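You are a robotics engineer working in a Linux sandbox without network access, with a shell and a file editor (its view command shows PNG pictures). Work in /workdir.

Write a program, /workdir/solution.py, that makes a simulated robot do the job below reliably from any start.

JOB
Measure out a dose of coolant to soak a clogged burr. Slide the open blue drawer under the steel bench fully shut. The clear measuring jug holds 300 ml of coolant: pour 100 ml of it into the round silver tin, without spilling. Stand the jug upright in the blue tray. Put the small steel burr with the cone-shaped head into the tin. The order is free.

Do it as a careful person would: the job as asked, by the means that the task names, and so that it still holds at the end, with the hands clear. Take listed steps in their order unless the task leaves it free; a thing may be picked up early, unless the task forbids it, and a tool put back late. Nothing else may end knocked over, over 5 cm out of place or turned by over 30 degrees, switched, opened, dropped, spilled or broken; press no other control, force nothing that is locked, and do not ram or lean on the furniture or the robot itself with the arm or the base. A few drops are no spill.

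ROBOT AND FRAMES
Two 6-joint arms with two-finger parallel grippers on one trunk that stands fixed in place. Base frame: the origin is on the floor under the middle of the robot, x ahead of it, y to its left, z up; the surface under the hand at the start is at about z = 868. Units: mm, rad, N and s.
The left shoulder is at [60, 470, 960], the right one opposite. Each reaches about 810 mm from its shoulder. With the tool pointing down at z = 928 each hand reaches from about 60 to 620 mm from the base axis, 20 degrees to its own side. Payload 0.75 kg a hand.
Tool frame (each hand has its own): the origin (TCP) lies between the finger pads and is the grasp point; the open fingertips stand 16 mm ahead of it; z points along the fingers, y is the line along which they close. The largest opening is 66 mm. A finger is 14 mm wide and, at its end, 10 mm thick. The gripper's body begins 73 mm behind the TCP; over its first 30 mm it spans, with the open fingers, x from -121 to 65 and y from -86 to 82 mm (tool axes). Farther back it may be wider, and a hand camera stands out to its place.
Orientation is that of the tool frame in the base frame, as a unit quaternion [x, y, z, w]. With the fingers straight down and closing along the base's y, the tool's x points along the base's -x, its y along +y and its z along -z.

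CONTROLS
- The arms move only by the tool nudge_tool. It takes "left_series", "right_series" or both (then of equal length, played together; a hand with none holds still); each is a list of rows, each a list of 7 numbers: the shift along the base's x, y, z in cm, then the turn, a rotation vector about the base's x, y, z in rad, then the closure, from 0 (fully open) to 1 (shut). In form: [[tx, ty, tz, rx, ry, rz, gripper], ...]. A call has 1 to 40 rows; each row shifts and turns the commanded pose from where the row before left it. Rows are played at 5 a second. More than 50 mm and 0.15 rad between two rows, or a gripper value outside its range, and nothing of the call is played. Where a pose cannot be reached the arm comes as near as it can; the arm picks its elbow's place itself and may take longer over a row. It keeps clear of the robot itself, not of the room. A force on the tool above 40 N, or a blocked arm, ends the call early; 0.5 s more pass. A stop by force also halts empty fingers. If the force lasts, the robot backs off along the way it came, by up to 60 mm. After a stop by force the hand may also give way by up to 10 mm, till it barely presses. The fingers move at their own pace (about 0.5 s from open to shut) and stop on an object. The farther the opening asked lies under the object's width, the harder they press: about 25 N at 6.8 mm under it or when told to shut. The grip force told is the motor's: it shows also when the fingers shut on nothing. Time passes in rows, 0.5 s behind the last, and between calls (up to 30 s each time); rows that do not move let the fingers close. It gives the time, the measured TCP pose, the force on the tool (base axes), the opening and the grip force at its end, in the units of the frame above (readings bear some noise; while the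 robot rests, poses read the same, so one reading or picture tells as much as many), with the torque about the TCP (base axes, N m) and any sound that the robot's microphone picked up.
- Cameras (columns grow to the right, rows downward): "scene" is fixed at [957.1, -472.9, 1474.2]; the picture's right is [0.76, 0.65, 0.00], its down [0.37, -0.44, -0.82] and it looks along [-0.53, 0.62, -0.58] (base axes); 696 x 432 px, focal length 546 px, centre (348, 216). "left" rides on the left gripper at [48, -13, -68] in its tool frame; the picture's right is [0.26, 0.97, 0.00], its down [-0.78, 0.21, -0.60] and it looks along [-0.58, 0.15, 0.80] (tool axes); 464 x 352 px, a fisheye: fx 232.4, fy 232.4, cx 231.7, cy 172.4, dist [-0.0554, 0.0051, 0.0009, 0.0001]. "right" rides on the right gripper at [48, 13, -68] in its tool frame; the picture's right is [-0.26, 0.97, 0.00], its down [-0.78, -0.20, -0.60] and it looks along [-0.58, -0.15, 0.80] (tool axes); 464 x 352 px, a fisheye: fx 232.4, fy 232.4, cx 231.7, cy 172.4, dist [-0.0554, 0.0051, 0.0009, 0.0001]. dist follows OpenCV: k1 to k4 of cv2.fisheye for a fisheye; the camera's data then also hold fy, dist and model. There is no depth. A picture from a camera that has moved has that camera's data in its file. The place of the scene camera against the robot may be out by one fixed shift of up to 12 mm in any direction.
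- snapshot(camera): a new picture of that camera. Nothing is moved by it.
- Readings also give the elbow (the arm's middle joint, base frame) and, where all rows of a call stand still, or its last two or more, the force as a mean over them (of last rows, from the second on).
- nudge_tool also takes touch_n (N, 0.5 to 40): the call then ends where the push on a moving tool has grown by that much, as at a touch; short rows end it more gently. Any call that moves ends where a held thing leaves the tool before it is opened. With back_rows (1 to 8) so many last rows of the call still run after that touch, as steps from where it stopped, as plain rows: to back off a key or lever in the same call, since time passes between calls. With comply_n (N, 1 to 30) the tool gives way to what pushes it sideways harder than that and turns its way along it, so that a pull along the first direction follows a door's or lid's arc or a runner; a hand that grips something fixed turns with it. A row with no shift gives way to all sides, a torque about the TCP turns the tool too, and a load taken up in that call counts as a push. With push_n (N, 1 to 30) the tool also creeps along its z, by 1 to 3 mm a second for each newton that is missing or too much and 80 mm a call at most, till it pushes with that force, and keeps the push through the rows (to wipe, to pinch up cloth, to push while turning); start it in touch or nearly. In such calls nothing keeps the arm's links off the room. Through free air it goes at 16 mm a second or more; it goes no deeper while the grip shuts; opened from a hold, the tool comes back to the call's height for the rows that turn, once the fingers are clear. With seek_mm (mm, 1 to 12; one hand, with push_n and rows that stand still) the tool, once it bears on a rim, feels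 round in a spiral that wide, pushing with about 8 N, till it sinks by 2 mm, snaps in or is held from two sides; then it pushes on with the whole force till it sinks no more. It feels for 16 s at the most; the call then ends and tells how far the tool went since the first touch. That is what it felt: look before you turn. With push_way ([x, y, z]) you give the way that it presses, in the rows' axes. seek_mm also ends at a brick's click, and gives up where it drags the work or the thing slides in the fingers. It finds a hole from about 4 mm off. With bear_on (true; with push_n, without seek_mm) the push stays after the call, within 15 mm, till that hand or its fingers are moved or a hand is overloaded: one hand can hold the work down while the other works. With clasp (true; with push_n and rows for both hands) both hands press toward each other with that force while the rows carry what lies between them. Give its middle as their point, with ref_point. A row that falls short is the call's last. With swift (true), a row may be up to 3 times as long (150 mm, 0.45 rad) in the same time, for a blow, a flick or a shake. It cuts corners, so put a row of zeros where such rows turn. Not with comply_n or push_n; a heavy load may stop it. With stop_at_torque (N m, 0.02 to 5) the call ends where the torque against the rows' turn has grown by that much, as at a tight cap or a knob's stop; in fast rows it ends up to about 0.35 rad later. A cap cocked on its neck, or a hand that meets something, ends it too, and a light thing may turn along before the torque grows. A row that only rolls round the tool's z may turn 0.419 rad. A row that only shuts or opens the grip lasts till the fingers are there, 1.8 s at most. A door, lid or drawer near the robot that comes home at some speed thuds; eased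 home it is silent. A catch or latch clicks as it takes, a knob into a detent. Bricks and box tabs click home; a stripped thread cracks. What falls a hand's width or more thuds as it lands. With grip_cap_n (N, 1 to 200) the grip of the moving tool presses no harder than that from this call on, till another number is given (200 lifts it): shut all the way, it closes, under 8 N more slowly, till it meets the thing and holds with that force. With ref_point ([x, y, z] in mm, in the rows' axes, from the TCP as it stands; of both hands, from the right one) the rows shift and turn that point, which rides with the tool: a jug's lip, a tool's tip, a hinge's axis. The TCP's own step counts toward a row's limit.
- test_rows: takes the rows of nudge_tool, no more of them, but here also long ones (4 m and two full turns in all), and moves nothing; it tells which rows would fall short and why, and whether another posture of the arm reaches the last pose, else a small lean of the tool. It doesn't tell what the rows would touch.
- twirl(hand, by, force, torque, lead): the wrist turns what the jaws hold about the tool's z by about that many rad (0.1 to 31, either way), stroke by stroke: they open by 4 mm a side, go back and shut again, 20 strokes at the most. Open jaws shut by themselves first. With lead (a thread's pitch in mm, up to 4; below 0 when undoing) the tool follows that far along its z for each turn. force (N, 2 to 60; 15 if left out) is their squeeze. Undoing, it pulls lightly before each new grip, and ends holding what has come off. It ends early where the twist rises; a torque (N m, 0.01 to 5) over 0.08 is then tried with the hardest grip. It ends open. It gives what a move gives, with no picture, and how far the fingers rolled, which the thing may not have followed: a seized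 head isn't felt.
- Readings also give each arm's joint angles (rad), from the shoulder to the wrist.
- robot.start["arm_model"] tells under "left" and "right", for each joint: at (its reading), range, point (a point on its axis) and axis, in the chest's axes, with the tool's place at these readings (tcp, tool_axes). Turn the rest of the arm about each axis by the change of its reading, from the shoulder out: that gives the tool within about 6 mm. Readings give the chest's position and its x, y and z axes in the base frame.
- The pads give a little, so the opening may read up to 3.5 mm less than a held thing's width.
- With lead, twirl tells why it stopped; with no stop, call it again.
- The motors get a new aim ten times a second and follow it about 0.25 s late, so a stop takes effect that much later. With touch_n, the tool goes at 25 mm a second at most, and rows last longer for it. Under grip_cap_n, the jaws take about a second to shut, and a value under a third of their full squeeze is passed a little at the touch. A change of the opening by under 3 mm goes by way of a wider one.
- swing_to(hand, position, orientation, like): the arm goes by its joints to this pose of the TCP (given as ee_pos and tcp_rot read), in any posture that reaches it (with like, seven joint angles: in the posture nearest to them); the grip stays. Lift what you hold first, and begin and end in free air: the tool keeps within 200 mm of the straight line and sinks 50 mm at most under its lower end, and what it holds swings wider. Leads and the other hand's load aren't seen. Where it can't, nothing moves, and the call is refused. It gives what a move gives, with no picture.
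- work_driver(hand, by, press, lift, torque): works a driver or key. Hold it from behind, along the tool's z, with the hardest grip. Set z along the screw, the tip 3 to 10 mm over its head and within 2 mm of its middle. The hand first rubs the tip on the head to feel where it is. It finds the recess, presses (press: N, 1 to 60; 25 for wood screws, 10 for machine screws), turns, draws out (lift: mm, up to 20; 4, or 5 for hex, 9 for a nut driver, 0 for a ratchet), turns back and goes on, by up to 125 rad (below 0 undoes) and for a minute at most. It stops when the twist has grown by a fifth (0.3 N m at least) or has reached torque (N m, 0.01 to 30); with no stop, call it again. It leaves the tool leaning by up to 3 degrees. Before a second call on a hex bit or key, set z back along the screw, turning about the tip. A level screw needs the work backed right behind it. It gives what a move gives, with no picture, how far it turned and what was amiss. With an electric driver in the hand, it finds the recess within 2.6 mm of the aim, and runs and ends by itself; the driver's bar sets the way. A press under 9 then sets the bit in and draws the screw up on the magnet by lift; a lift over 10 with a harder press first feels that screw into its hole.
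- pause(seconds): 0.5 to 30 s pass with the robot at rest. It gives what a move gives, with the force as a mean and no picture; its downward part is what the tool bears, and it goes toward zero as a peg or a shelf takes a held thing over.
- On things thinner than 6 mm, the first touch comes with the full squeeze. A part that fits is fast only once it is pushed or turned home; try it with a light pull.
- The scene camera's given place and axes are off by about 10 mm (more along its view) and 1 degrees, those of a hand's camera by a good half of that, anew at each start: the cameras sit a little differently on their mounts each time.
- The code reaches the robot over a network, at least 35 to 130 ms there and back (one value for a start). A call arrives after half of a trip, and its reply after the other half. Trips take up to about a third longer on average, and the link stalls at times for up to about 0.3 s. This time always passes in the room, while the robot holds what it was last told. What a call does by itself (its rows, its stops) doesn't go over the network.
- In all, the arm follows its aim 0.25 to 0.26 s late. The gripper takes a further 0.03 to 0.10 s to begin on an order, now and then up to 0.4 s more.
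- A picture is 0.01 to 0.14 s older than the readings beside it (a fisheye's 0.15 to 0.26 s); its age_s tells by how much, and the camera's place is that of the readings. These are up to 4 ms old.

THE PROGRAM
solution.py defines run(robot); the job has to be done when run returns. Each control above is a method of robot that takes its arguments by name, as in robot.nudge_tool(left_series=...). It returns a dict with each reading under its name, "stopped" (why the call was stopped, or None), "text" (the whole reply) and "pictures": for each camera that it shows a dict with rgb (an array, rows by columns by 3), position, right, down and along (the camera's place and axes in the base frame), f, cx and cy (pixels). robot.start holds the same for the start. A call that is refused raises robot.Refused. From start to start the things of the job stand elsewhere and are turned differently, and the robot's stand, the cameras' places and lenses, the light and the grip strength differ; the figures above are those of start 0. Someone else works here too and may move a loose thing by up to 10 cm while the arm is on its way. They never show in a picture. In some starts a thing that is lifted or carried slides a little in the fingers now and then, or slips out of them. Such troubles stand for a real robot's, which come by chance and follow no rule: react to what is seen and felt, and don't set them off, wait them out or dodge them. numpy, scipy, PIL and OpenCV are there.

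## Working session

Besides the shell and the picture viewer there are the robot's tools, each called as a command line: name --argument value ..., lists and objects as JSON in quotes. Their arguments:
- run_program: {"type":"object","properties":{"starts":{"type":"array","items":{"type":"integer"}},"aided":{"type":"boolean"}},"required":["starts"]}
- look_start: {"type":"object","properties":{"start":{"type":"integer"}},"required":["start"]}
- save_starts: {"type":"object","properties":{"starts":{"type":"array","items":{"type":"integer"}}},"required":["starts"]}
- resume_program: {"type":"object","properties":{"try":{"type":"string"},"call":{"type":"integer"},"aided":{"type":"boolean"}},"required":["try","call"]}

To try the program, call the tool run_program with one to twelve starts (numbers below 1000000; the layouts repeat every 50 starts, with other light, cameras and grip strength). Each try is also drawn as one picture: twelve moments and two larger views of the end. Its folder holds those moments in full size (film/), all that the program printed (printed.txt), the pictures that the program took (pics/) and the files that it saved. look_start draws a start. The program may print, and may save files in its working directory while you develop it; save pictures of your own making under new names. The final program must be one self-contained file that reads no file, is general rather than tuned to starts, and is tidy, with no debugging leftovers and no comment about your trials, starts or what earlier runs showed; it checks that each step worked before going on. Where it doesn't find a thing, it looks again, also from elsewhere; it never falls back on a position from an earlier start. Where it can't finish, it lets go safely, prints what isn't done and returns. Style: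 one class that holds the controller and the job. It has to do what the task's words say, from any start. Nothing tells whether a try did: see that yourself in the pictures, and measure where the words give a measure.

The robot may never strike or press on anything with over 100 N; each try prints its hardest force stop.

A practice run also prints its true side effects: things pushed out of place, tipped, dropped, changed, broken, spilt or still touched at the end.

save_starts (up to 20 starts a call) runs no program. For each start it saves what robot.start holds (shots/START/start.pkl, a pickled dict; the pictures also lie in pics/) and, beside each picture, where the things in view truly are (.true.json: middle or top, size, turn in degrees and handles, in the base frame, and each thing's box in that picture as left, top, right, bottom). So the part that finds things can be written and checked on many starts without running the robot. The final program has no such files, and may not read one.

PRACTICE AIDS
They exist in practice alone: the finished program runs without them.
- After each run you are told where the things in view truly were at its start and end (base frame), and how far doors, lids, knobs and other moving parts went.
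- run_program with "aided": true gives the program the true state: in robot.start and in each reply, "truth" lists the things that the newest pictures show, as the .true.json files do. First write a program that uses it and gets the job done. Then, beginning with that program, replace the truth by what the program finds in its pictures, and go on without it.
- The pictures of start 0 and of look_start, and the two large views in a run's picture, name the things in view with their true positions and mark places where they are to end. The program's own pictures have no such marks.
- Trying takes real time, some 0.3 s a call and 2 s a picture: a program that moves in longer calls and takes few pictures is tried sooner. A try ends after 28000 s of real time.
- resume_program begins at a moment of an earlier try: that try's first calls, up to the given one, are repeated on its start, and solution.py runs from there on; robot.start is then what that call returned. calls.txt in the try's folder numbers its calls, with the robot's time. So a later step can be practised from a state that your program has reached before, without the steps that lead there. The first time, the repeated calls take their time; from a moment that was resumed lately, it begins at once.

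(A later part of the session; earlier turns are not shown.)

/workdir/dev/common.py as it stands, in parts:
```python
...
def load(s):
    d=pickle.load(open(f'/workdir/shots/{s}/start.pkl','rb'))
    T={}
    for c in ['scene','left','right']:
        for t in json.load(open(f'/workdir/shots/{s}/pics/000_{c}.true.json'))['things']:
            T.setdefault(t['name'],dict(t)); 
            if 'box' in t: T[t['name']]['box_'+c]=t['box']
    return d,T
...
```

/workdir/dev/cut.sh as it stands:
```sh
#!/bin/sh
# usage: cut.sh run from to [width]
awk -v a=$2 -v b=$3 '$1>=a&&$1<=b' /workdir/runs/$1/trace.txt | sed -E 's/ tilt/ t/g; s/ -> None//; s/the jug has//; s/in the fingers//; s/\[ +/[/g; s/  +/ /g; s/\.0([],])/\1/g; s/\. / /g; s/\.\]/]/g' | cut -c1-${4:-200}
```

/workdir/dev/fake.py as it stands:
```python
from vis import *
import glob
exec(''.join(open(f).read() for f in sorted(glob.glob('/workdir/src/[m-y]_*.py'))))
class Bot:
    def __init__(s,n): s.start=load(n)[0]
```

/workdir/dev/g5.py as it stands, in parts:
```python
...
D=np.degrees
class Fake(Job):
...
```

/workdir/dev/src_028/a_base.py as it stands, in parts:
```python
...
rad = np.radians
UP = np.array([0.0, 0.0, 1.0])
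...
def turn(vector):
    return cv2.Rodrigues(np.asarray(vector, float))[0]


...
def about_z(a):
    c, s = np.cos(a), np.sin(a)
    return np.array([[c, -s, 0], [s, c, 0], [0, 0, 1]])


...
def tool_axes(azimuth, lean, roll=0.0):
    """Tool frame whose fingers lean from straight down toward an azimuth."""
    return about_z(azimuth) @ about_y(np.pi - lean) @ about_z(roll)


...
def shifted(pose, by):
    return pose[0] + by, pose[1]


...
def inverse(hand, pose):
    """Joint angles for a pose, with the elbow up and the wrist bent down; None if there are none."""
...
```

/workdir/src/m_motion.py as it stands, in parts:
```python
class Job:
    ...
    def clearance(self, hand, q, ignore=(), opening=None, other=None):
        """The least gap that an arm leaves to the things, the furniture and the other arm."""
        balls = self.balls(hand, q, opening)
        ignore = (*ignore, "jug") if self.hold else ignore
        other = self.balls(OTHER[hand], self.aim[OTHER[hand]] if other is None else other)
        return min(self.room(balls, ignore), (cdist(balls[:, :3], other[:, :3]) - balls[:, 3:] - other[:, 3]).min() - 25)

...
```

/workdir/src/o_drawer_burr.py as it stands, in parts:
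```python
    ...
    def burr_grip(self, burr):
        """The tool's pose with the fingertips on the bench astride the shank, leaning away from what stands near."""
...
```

```bash
cd /workdir/dev; cat > i5.py <<'EOF'
from g5 import *
for n in range(40):
    j=Fake(n); d,T=load(n); b=T['cone burr']; burr=(np.array([*b['centre'][:2],880.]),about_z(np.pi))
    dist=np.linalg.norm((burr[0]-j.where['tin'][0])[:2])
    if dist>100: continue
    t=j.burr_grip(burr); z=t[1][:,2]@burr[1]
    print(n,round(dist),(j.where['tin'][0]-burr[0]).round(),'along %.0f side %.0f'%(D(np.arcsin(z[0])),D(np.arcsin(z[1]))),'room %.0f'%j.clearance('right',inverse('right',t),['bench'],24))
    if n==25:
        for along in (0,-20,20,-40,40):
            row=[]
            for side in (0,-12,12,-24,24):
                rr=[]
                for roll in (0,np.pi):
                    axes = burr[1] @ turn([rad(side), 0, 0]) @ tool_axes(0, rad(along), roll)
                    tool = burr[0] - 7 * burr[1][:, 0] - axes @ [3.5, 0, 16], axes
                    path = [inverse("right", shifted(tool, by)) for by in (-10 * UP, 0 * UP, -90 * axes[:, 2])]
                    rr.append('%3.0f'%min(j.clearance("right", q, ["bench"], 24) for q in path[1:]) if min(map(leeway,path))>0.05 else '  -')
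                row.append('/'.join(rr))
            print('   ',along,row)
EOF
python i5.py; ./cut.sh 028_start22 203 250 230 | grep -v -E "set_grip|,20\] p=|recover|stow_jug" | head -30
```

```text
1 99 [-50.  86.   0.] along 0 side 0 room 21
3 91 [39. 82.  0.] along -20 side 0 room 15
4 87 [56. 66.  0.] along -20 side 0 room 16
5 93 [-46.  81.   0.] along 0 side 0 room 15
7 79 [29. 74.  0.] along -20 side -11 room 10
8 83 [26. 79.  0.] along -20 side -11 room 13
11 88 [32. 82.  0.] along -20 side 0 room 10
13 87 [42. 76.  0.] along -20 side 0 room 12
20 84 [35. 76.  0.] along -20 side 0 room 8
22 89 [-23.  86.   0.] along 0 side 0 room 9
24 80 [ 7. 80.  0.] along -20 side -11 room 7
25 70 [ 2. 70.  0.] along 0 side -24 room 7
    0 ['-14/-14', '  -/ -4', '-23/-23', '  -/  7', '-30/  -']
    -20 ['-13/-13', ' -3/ -4', '-21/-21', '  -/  6', '-28/-28']
    20 ['  -/  -', '  -/  -', '  -/  -', '  -/  -', '  -/  -']
    -40 [' -8/ -8', '  -/  -', '-14/-14', '  -/  -', '-20/-20']
    40 ['  -/  -', '  -/  -', '  -/  -', '  -/  -', '  -/  -']
26 93 [24. 90.  0.] along -20 side 0 room 13
27 96 [96.  9.  0.] along 0 side 0 room 23
33 91 [-21.  89.   0.] along 0 side 0 room 10
34 94 [-16.  93.   0.] along 0 side 0 room 13
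36 92 [ 6. 92.  0.] along -20 side 0 room 9
38 97 [97.  2.  0.] along 0 side 0 room 25
203 337.5 < see_hold [] -> False sc=0.79 slid d=[1.4 -0.3 5.3] r=[0.2 14.6 -0 ] est [509 -321 1001] ([520 -375 952] yaw-87 t58.2) w=21.7 b=9.7 q3=67 F=[21.8, 6.3, 3] TRUE [509, -322, 998] y-87.0 t58 f884.0
204 343.2 < tip [1.76,0.07,54.21,0,60] 
204 343.2 < instalments 
204 343.2 < pour_dose 
204 343.2 > stand_for [left]
205 349.0 > carry [([487 -20 880] yaw180 t0.0)]
207 352.5 < see_hold [] -> False sc=0.49 slid d=[1.4 -0.3 5.3] r=[0.2 14.6 -0 ] est [513 -345 1024] ([511 -331 952] yaw-83 t1.3) w=21.7 b=9.7 q3=75 F=[-1.2, 1, -11.8] TRUE [514, -345, 1020] y-84.0 t2 f945.0
209 354.3 < see_hold [] -> False sc=0.53 slid d=[1.4 -0.3 5.3] r=[0.2 14.6 -0 ] est [544 -318 1025] ([544 -304 952] yaw-89 t0.9) w=21.7 b=9.9 q3=75 F=[10.4, -2.9, -8.6] TRUE [545, -318, 1021] y-90.0 t1 f947.0
211 356.4 < see_hold [] -> False sc=0.55 slid d=[1.4 -0.3 5.3] r=[0.2 14.6 -0 ] est [577 -289 1024] ([578 -275 951] yaw-97 t1.0) w=21.7 b=10.2 q3=75 F=[26, -3.7, -3.2] TRUE [578, -289, 1020] y-97.0 t2 f946.0
213 358.3 < see_hold [] -> False sc=0.67 slid d=[1.4 -0.3 5.3] r=[0.2 14.6 -0 ] est [603 -266 1024] ([605 -252 951] yaw-102 t1.0) w=21.7 b=10.5 q3=75 F=[10.2, -1.9, -7.5] TRUE [603, -266, 1019] y-103.0 t2 f945.0
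215 360.9 < see_hold [] -> False sc=0.59 slid d=[1.4 -0.3 5.3] r=[0.2 14.6 -0 ] est [603 -266 976] ([604 -253 903] yaw-103 t1.6) w=21.7 b=10.6 q3=79 F=[3.7, -1.6, 2.3] TRUE [602, -266, 971] y-103.0 t3 f896.0
218 371.5 < see_hold [] -> False sc=0.56 slid d=[1.4 -0.3 5.3] r=[0.2 14.6 -0 ] est [688 -115 973] ([698 -107 901] yaw-143 t0.5) w=21.7 b=11.9 q3=80 F=[17.7, 6.7, -10.3] TRUE [686, -115, 968] y-144.0 t2 f892.0
220 376.7 < see_hold [] -> False sc=0.60 slid d=[1.4 -0.3 5.3] r=[0.2 14.6 -0 ] est [689 -113 1016] ([698 -106 943] yaw-143 t0.7) w=21.7 b=11.8 q3=76 F=[-1.1, 0.8, -12.9] TRUE [687, -114, 1011] y-144.0 t2 f935.0
223 389.5 ! see_hold turned far sc=0.59 slid d=[2.4 -0.3 7.5] r=[0.3 19.8 0 ] est [673 -85 1014] ([679 -82 940] yaw-152 t5.3) w=21.7 b=11.8 q3=77 F=[19.7, 15.4, -5.9] TRUE [669, -85, 1010] y-152.0 t6 f928.0
223 389.5 ! carry turned far 
223 389.5 ! stand_for turned far 
225 391.6 > stand_down []
226 393.1 < move [right,([640 -102 1019] yaw-151 t115.5),40] p=[640 -100 1016] e=[-0 2 -4] r=[0.3 0 0.3] w=21.7 F=[-18.6, -16.1, -3.7]
226 393.1 > put_jug [([696 -72 880] yaw-151 t0.0)]
226 393.1 ! move a pose is out of the arm's reach p=[640 -100 1016] e=[-0 2 -4] r=[0.3 0 0.3] w=21.7 F=[-18.6, -16.1, -3.7]
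226 393.1 ! put_jug a pose is out of the arm's reach sc=0.59 slid d=[2.4 -0.3 7.5] r=[0.3 19.8 0 ] est [690 -73 1010] ([696 -69 937] yaw-151 t5.2) w=21.7 b=12.2 q3=70 F=[-18.6, -16.1, -3.7] TRUE [686, -72, 1006] y-151.0 t6 f924.0
226 393.1 ! stand_down a pose is out of the arm's reach 
228 394.6 > stand_down []
229 396.4 < move [right,([660 -100 1016] yaw-151 t115.3),40] p=[660 -97 1012] e=[0 3 -4] r=[0.2 0.1 0.4] w=21.7 F=[-23.4, -17.3, -5.5]
229 396.4 > put_jug [([716 -69 880] yaw-151 t0.0)]
229 396.4 ! move a pose is out of the arm's reach p=[660 -97 1012] e=[0 3 -4] r=[0.2 0.1 0.4] w=21.7 F=[-23.4, -17.3, -5.5]
229 396.4 ! put_jug a pose is out of the arm's reach sc=0.59 slid d=[2.4 -0.3 7.5] r=[0.3 19.8 0 ] est [710 -70 1007] ([716 -66 934] yaw-151 t5.1) w=21.7 b=12.7 q3=64 F=[-23.4, -17.3, -5.5] TRUE [706, -69, 1002] y-151.0 t6 f920.0
229 396.4 ! stand_down a pose is out of the arm's reach 
231 397.9 > stand_down []
232 398.7 < move [right,([660 -98 1012] yaw-151 t115.3),40] p=[660 -97 1014] e=[0 2 2] r=[0.3 -0.4 0.3] w=21.7 F=[-1.6, 0.8, -2.9]
```

```bash
cd /workdir; wc -l src/*.py; cat src/a_base.py src/m_motion.py
```

```text
  220 src/a_base.py
   39 src/b_shapes.py
  107 src/c_vision.py
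  184 src/d_outlines.py
  134 src/e_find.py
   80 src/f_grips.py
  204 src/m_motion.py
  158 src/n_looking.py
  179 src/o_drawer_burr.py
  383 src/p_jug.py
   38 src/r_job.py
    4 src/z_run.py
 1730 total
"""Shut the drawer, put the burr into the tin, pour 100 ml of coolant, stand the jug in the tray."""
from collections import namedtuple
from itertools import groupby, islice, product

import cv2
import numpy as np
from scipy.spatial.distance import cdist
from scipy.spatial.transform import Rotation

rad = np.radians
UP = np.array([0.0, 0.0, 1.0])
HANDS = ("left", "right")
OTHER = {"left": "right", "right": "left"}
BENCH = 880.0
DRAWER_TOP = 835
TIN_BORE, TIN_DEPTH = 41.5, 47.7
TRAY_FLOOR = 4.0
FULL, DOSE, ENOUGH = 300.0, 100.0, 95.0
LIFT, OVER = 28.0, 72.0     # how high the jug is carried beside the things, and over them
STRIP = 190.0               # how far from the bench's edge the jug is best kept, short of the things farther back
JUG_WEIGHT = 4.0            # in N, full
PLATE = (175.0, 835.0)      # front edge and top of the plate that the arms stand on


# ---------------------------------------------------------------- rotations

def turn(vector):
    return cv2.Rodrigues(np.asarray(vector, float))[0]


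def turn_of(matrix):
    return Rotation.from_matrix(matrix).as_rotvec()


def about_y(a):
    c, s = np.cos(a), np.sin(a)
    return np.array([[c, 0, s], [0, 1, 0], [-s, 0, c]])


def about_z(a):
    c, s = np.cos(a), np.sin(a)
    return np.array([[c, -s, 0], [s, c, 0], [0, 0, 1]])


def heading(a):
    return np.array([np.cos(a), np.sin(a), 0.0])


def bearing(v):
    return np.arctan2(v[1], v[0])


def wrap(a):
    return (a + np.pi) % (2 * np.pi) - np.pi


def unit(v):
    return v / (np.linalg.norm(v, axis=-1, keepdims=True) + 1e-9)


def tool_axes(azimuth, lean, roll=0.0):
    """Tool frame whose fingers lean from straight down toward an azimuth."""
    return about_z(azimuth) @ about_y(np.pi - lean) @ about_z(roll)


def compose(a, b):
    """The pose b, given in the frame of the pose a, in the base frame. A pose is (position, axes)."""
    return a[0] + a[1] @ b[0], a[1] @ b[1]


def invert(a):
    return -a[0] @ a[1], a[1].T


def shifted(pose, by):
    return pose[0] + by, pose[1]


def blend(a, b, t):
    """The pose at the share t of the way between two poses."""
    return a[0] + (b[0] - a[0]) * t, turn(turn_of(b[1] @ a[1].T) * t) @ a[1]


# ---------------------------------------------------------------- the arms

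SHOULDER = {"left": np.array([60.0, 470.0, 960.0]), "right": np.array([60.0, -470.0, 960.0])}
SENSE = {"left": -1, "right": 1}
UPPER_ARM = np.array([59.6, 0.0, 300.0])
FOREARM, HAND = 300.0, 199.8
LOW = rad([-80, -70, 24, -150, 9, -170])        # the working range, inside the joints' own
HIGH = rad([110, 66, 150, 150, 122, 170])
STRETCHED = rad(54)         # the elbow, below which an arm cannot move the jug freely
JAMMING = rad(48)           # the elbow, below which the joints' friction reads as a large force
BURDEN = 12.3               # the most that a shoulder is asked to lift, in N m
OFFSET_SPREAD = rad([1.3, 1.3, 1.5, 2.5, 1.8, 2.5])
TILT_NOISE = {"tin": rad(2.5), "jug": rad(1.5)}
SLOT = {"left": slice(0, 6), "right": slice(6, 12), "tin": slice(12, 14), "jug": slice(14, 16)}


def chain(hand, q):
    """Joint axes, a point on each of them, and the tool's pose."""
    s = SENSE[hand]
    waist = about_z(s * q[0])
    upper = waist @ about_y(q[1])
    fore = upper @ about_y(q[2])
    rolled = fore @ about_z(s * q[3])
    axes = rolled @ about_y(q[4]) @ about_z(s * q[5])
    elbow = SHOULDER[hand] + upper @ UPPER_ARM
    wrist = elbow + FOREARM * fore[:, 2]
    lines = np.array([s * UP, waist[:, 1], waist[:, 1], s * fore[:, 2], rolled[:, 1], s * axes[:, 2]])
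    points = np.array([SHOULDER[hand], SHOULDER[hand], elbow, wrist, wrist, wrist])
    return lines, points, (wrist + HAND * axes[:, 2], axes)


def forward(hand, q):
    return chain(hand, q)[2]


def inverse(hand, pose):
    """Joint angles for a pose, with the elbow up and the wrist bent down; None if there are none."""
    position, axes = pose
    s = SENSE[hand]
    w = position - HAND * axes[:, 2] - SHOULDER[hand]
    upper, kink = np.linalg.norm(UPPER_ARM), np.arctan2(UPPER_ARM[0], UPPER_ARM[2])
    cosine = (w @ w - upper ** 2 - FOREARM ** 2) / (2 * upper * FOREARM)
    if abs(cosine) > 1:
        return None
    bend, waist = np.arccos(cosine), bearing(w)
    lift = (np.arctan2(np.hypot(w[0], w[1]), w[2]) - kink
            - np.arctan2(FOREARM * np.sin(bend), upper + FOREARM * cosine))
    m = (about_z(waist) @ about_y(lift + bend + kink)).T @ axes
    q = np.array([s * waist, lift, bend + kink, s * np.arctan2(m[1, 2], m[0, 2]),
                  np.arccos(np.clip(m[2, 2], -1, 1)), s * np.arctan2(m[2, 1], -m[2, 0])])
    return q if leeway(q) > 0 else None


def leeway(q):
    """The least angle that any joint has left, a stretched elbow's counting less; -1 for a pose out of reach."""
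    if q is None:
        return -1.0
    elbow = np.interp(q[2], [LOW[2], STRETCHED, rad(80), HIGH[2]], [0, 0.08, 0.3, 1.5])
    return min(elbow, *(q - LOW), *(HIGH - q))


def hoisted(hand, q, height):
    """Joint angles with the tool about so much higher and turned as before, shoulder and elbow both lifting it."""
    if q is None:
        return None
    _, points, tool = chain(hand, q)
    lift = np.array([0, 1, 0.4, 0, 0, 0]) * height / (np.linalg.norm(points[3] - points[0]) + 110)
    return inverse(hand, shifted(tool, chain(hand, q - lift)[1][3] - points[3]))


def stairs(path):
    """A path on which a stretched arm's shoulder and elbow lift together and then lower together, step by step.

    Sliding against each other there, their friction would read as a force that stops the arm.
    """
    def jams(k):
        return min(path[k - 1][2], path[k][2]) < JAMMING and np.prod((path[k] - path[k - 1])[1:3]) <= 0

    steps = [path[0]]
    for jammed, run in groupby(range(1, len(path)), jams):
        run = np.array([steps[-1], *(path[k] for k in run)])
        size = np.max(np.abs(run[-1] - run[0])[1:3] / rad([5, 9]))
        if not jammed or size < 0.3:
            steps += list(run[1:])
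            continue
        for share in np.linspace(0, len(run) - 1, int(size) + 2)[1:]:
            end = np.array([np.interp(share, np.arange(len(run)), column) for column in run.T])
            top = (steps[-1] + end) / 2
            top[1:3] = np.minimum(steps[-1], end)[1:3] - rad([0.8, 1.8])
            steps += [top, end]
    return steps


def trace(hand, poses, q):
    """Joint angles along closely spaced poses, or None where the arm cannot follow them smoothly."""
    path = []
    for pose in poses:
        before, q = q, inverse(hand, pose)
        if q is None or np.abs(q - before).max() > 1.2:
            return None
        path.append(q)
    return path


def joint_line(a, b):
    return list(np.linspace(a, b, int(np.abs(b - a).max() / 0.08) + 2)[1:])


def straight(a, b, step=20.0, twist=0.12):
    count = int(max(np.linalg.norm(b[0] - a[0]) / step, np.linalg.norm(turn_of(b[1] @ a[1].T)) / twist)) + 1
    return [blend(a, b, k / count) for k in range(1, count + 1)]


def wrist_of(tool):
    return tool[0] - HAND * tool[1][:, 2]


def swung(hand, tool, out, waist, yaw):
    """A pose of the tool with the wrist farther out, the arm turned at its waist and the hand about the wrist."""
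    arm, axes = wrist_of(tool) - SHOULDER[hand], about_z(waist + yaw) @ tool[1]
    return SHOULDER[hand] + about_z(waist) @ (arm + out * heading(bearing(arm))) + HAND * axes[:, 2], axes


def swing(hand, start, goal, bulge):
    """Poses of the tool, all as high and as tilted as the goal, that swing round from the start's place to it.

    Halfway they stray from the even course by bulge: outward in mm, and at the waist and the wrist in rad.
    """
    def polar(tool):
        arm = wrist_of(tool) - SHOULDER[hand]
        return np.array([np.hypot(arm[0], arm[1]), bearing(arm), wrap(bearing(tool[1][:, 2]) - bearing(arm))])

    t = np.linspace(1, 0, 100)[:, None]
    poses = [swung(hand, goal, *step) for step in (polar(start) - polar(goal)) * t + 4 * t * (1 - t) * bulge]
    ends = np.array([[position, position + 60 * axes[:, 2]] for position, axes in poses])
    gone = np.r_[0, (np.linalg.norm(np.diff(ends, axis=0), axis=2).max(axis=1) + 1e-6).cumsum()]
    return [poses[k] for k in np.searchsorted(gone, np.linspace(0, gone[-1], int(gone[-1] / 20) + 2))]


class Job:
    """The controller of the two arms and their cameras, and the steps of the job."""

    def __init__(self, robot):
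        self.robot = robot
        self.state = dict(robot.start)
        self.offset = {h: np.zeros(6) for h in HANDS}       # how far the joints stand from their readings
        self.doubt = np.diag([*OFFSET_SPREAD, *OFFSET_SPREAD, *[300.0] * 4]) ** 2
        self.grip = dict.fromkeys(HANDS, 0.0)
        self.aim = {h: self.joints(h) for h in HANDS}       # where the joints are meant to be
        self.sent = {h: self.pose(h) for h in HANDS}        # the pose last commanded
        self.bias = {h: np.zeros(6) for h in HANDS}         # learnt remainder of the joints' lag
        self.way = {h: np.zeros(6) for h in HANDS}          # direction in which each joint last moved
        self.hold = None                                    # how the jug is held, while it is
        self.missed = []                                    # where the wrist was to be in grips that failed
        self.mount = dict.fromkeys(HANDS)                   # error of a hand camera's given place
        self.camera = {h: compose(invert(self.pose(h)), (view["eye"], view["axes"].T))
                       for h in HANDS for view in [make_view(robot.start["pictures"][h])]}
        self.where = {"bench": (np.array([280.0, 0, BENCH]), np.eye(3))}
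        self.turns = 0                                      # evidence for each turn of the jug
        self.scene_shift = np.zeros(3)                      # how far off the fixed camera sees the tray
        self.troubled = False                               # whether a step has broken off
        self.pushed = False                                 # whether the drawer has been pushed to a stop
        self.poured = 0.0
        self.peak = 56.0                                    # a tilt in degrees at which nothing runs yet

    # ------------------------------------------------------------ moving the soft arms

    def call(self, control, **arguments):
        reply = getattr(self.robot, control)(**arguments)
        self.state.update(reply)
        return reply

    def joints(self, hand):
        return np.delete(self.state[hand + "_joint angles"], 2) + self.offset[hand]

    def pose(self, hand):
        q = self.joints(hand)
        read = np.array(self.state[hand + "_ee_pos"], float), Rotation.from_quat(self.state[hand + "_tcp_rot"]).as_matrix()
        return compose(forward(hand, q), compose(invert(forward(hand, q - self.offset[hand])), read))

    def width(self, hand):
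        return self.state[hand + "_grip_width"]

    def holds_jug(self, hand):
        return self.hold is not None and self.hold.hand == hand

    def lag(self, hand, q, way):
        """How far each joint's command has to lead, against its offset, its friction and the weight of a load."""
        lines, points, tool = chain(hand, q)
        reach = np.linalg.norm((points[3] - points[0])[:2]) / 500
        friction = rad([0.15, 0.25 + 0.9 * reach, 0.5, 0.3, 0.35, 0.1])
        sag = rad([0, -1.4 * reach, 0, 0, 0, 0])
        if self.holds_jug(hand):
            jug = compose(tool, self.hold.held)
            torque = np.sum(np.cross(jug[0] + 40 * jug[1][:, 2] - points, -self.hold.weight * UP) * lines, axis=1)
            sag = sag - torque / 1000 / [100, 200, 130, 25, 30, 15]
            friction[1] += abs(torque[1]) / 1000 / 350
        return sag + friction * way - self.offset[hand]

    def play(self, hand, poses):
        """Send commanded poses as rows; tell why the arm did not get there, if it did not."""
        rows = []
        for pose in poses:
            for step in straight(self.sent[hand], pose, 45, 0.14):
                shift, twist = step[0] - self.sent[hand][0], turn_of(step[1] @ self.sent[hand][1].T)
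                rows.append([*(shift / 10).tolist(), *twist.tolist(), self.grip[hand]])
                self.sent[hand] = step
        for first in range(0, len(rows), 40):
            reply = self.call("nudge_tool", **{hand + "_series": rows[first:first + 40]})
            if reply["stopped"] or "out of reach" in reply["text"]:
                return reply["stopped"] or "out of reach"
        return None

    def follow(self, hand, path, speed=100.0, learn=True):
        """Lead the joints through a list of angles, at a speed of the tool in mm/s."""
        knots = np.array(stairs([self.aim[hand], *path]))
        poses = [forward(hand, q) for q in knots]
        length = np.cumsum([0] + [max(np.linalg.norm(b[0] - a[0]), 220 * np.abs(v - u).max(), 1e-3)
                                  for a, b, u, v in zip(poses, poses[1:], knots, knots[1:])])
        t = np.linspace(0, 1, int(length[-1] / (0.2 * speed) * 1.25) + 2)
        eased = length[-1] * (t - 0.1 * np.sin(2 * np.pi * t))
        dense = np.array([np.interp(eased, length, column) for column in knots.T]).T
        way, commands = self.way[hand], []
        for last, q in zip([self.joints(hand), *dense[1:]], dense[1:]):
            way = np.clip(way + (q - last) / rad(0.2), -1, 1)
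            if q[2] < JAMMING:
                way[1:3] = 0 if self.holds_jug(hand) else np.sign(way[1] + way[2] / 2)
            commands.append(forward(hand, q + self.bias[hand] + self.lag(hand, q, way)))
        stopped = self.play(hand, commands)
        self.aim[hand], self.way[hand] = knots[-1], way
        if stopped:
            self.resync(hand)
        elif learn:
            miss = np.clip(knots[-1] - self.joints(hand), -0.03, 0.03)
            if knots[-1][2] < JAMMING:
                miss[1:3] = miss[1] + miss[2] / 2, 0
            self.bias[hand] = self.bias[hand] + miss
        return stopped

    def reach(self, hand, goal, speed):
        """Go a short way by the joints, going on after the stops that mere friction brings on a stretched arm."""
        for _ in range(4):
            if not self.follow(hand, joint_line(self.aim[hand], goal), speed) or self.aim[hand][2] > STRETCHED:
                return

    def settle(self, hand, tolerance=2.0, rounds=4):
        """Work off what the joints still lack of their aim."""
        for _ in range(rounds if self.aim[hand][2] > JAMMING else 0):
            (position, axes), (wanted, wanted_axes) = self.pose(hand), forward(hand, self.aim[hand])
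            if max(np.linalg.norm(position - wanted), 120 * np.linalg.norm(turn_of(axes @ wanted_axes.T))) < tolerance:
                return
            self.follow(hand, [self.aim[hand]])

    def resync(self, hand):
        """Put the robot's commanded pose in step with ours, where the arm now stands."""
        self.aim[hand], self.bias[hand], self.way[hand] = self.joints(hand), np.zeros(6), np.zeros(6)
        command = self.aim[hand] + self.lag(hand, self.aim[hand], self.way[hand])
        self.sent[hand] = position, axes = forward(hand, command)
        self.call("swing_to", hand=hand, position=position.tolist(),
                  orientation=Rotation.from_matrix(axes).as_quat().tolist(), like=np.insert(command, 2, 0).tolist())

    def move(self, hand, pose, speed=100.0, learn=True):
        """Move the tool along a straight line."""
        path = trace(hand, straight(forward(hand, self.aim[hand]), pose), self.aim[hand])
        if path is None:
            raise RuntimeError("a pose is out of the arm's reach")
        return self.follow(hand, path, speed, learn)

    def feel(self, hand, way, farthest, behind, speed):
        """Go on by short steps till the tool stays so much farther behind its aim; tell whether it has met something so."""
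        start, step, lags = forward(hand, self.aim[hand]), min(4, speed), []
        for gone in range(step, farthest, step):
            stopped = self.move(hand, shifted(start, gone * way), speed, learn=False)
            lags.append(gone + (start[0] - self.pose(hand)[0]) @ way)
            if stopped or lags[-1] > min(lags[0], 7) + behind:
                return True
        return False

    def ease_off(self, hand):
        """Take the place where the arm has come to rest as its aim, so that it presses no longer."""
        self.aim[hand], self.way[hand] = self.joints(hand), np.zeros(6)
        self.follow(hand, [self.aim[hand]], learn=False)

    def set_grip(self, hand, opening):
        self.grip[hand] = float(np.clip(1 - opening / 66, 0, 1))
        self.play(hand, [self.sent[hand]] * 2)

    # ------------------------------------------------------------ finding a free way

    def balls(self, hand, q, opening=None):
        balls = arm_balls(hand, q, self.width(hand) if opening is None else opening)
        if not self.holds_jug(hand):
            return balls
        return np.vstack([balls, placed(JUG_BALLS, compose(forward(hand, q), self.hold.held))])

    def room(self, balls, ignore=()):
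        """The least gap between these balls and the things or the furniture."""
        return min(gap(balls, balls[:, 0] - PLATE[0], balls[:, 2] - PLATE[1]),
                   *(gap_to(balls, name, pose) for name, pose in self.where.items() if name not in ignore))

    def clearance(self, hand, q, ignore=(), opening=None, other=None):
        """The least gap that an arm leaves to the things, the furniture and the other arm."""
        balls = self.balls(hand, q, opening)
        ignore = (*ignore, "jug") if self.hold else ignore
        other = self.balls(OTHER[hand], self.aim[OTHER[hand]] if other is None else other)
        return min(self.room(balls, ignore), (cdist(balls[:, :3], other[:, :3]) - balls[:, 3:] - other[:, 3]).min() - 25)

    def route(self, hand, goal):
        """A free path of the joints to a goal, over the things if need be; None if there is none."""
        start = self.aim[hand]
        least = min(30, self.clearance(hand, start) - 4, self.clearance(hand, goal) - 4)

        def free(a, b):
            return b is not None and all(self.clearance(hand, q) > least for q in joint_line(a, b))

        def raised(q, rise):
            (position, axes), outward = forward(hand, q), heading(SENSE[hand] * q[0])
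            lifts = [hoisted(hand, q, rise), *(inverse(hand, (position + rise * way, axes))
                                               for way in (UP, UP - outward, UP / 2 - axes[:, 2]))]
            return next((lift for lift in (*lifts, q - [0, rise / 500, 0, 0, 0, 0]) if free(q, lift)), q)

        for rise in (0, 40, 90, 150, 220):
            a, b = raised(start, rise), raised(goal, rise)
            if free(a, b):
                return joint_line(start, a) + joint_line(a, b) + joint_line(b, goal)
        return None

    def travel(self, hand, goal):
        """Go to these joint angles through free air."""
        patience = 8
        while patience > 0 and goal is not None:
            path = self.route(hand, goal)
            if path is None:
                break
            if not self.follow(hand, path, 200):
                return
            patience -= 1 if self.aim[hand][2] < STRETCHED else 3
        raise RuntimeError(f"the {hand} arm found no free way")

    def park(self, hand):
        self.travel(hand, inverse(hand, (SHOULDER[hand] + [250, SENSE[hand] * 20, 170], tool_axes(0, rad(20)))))
```

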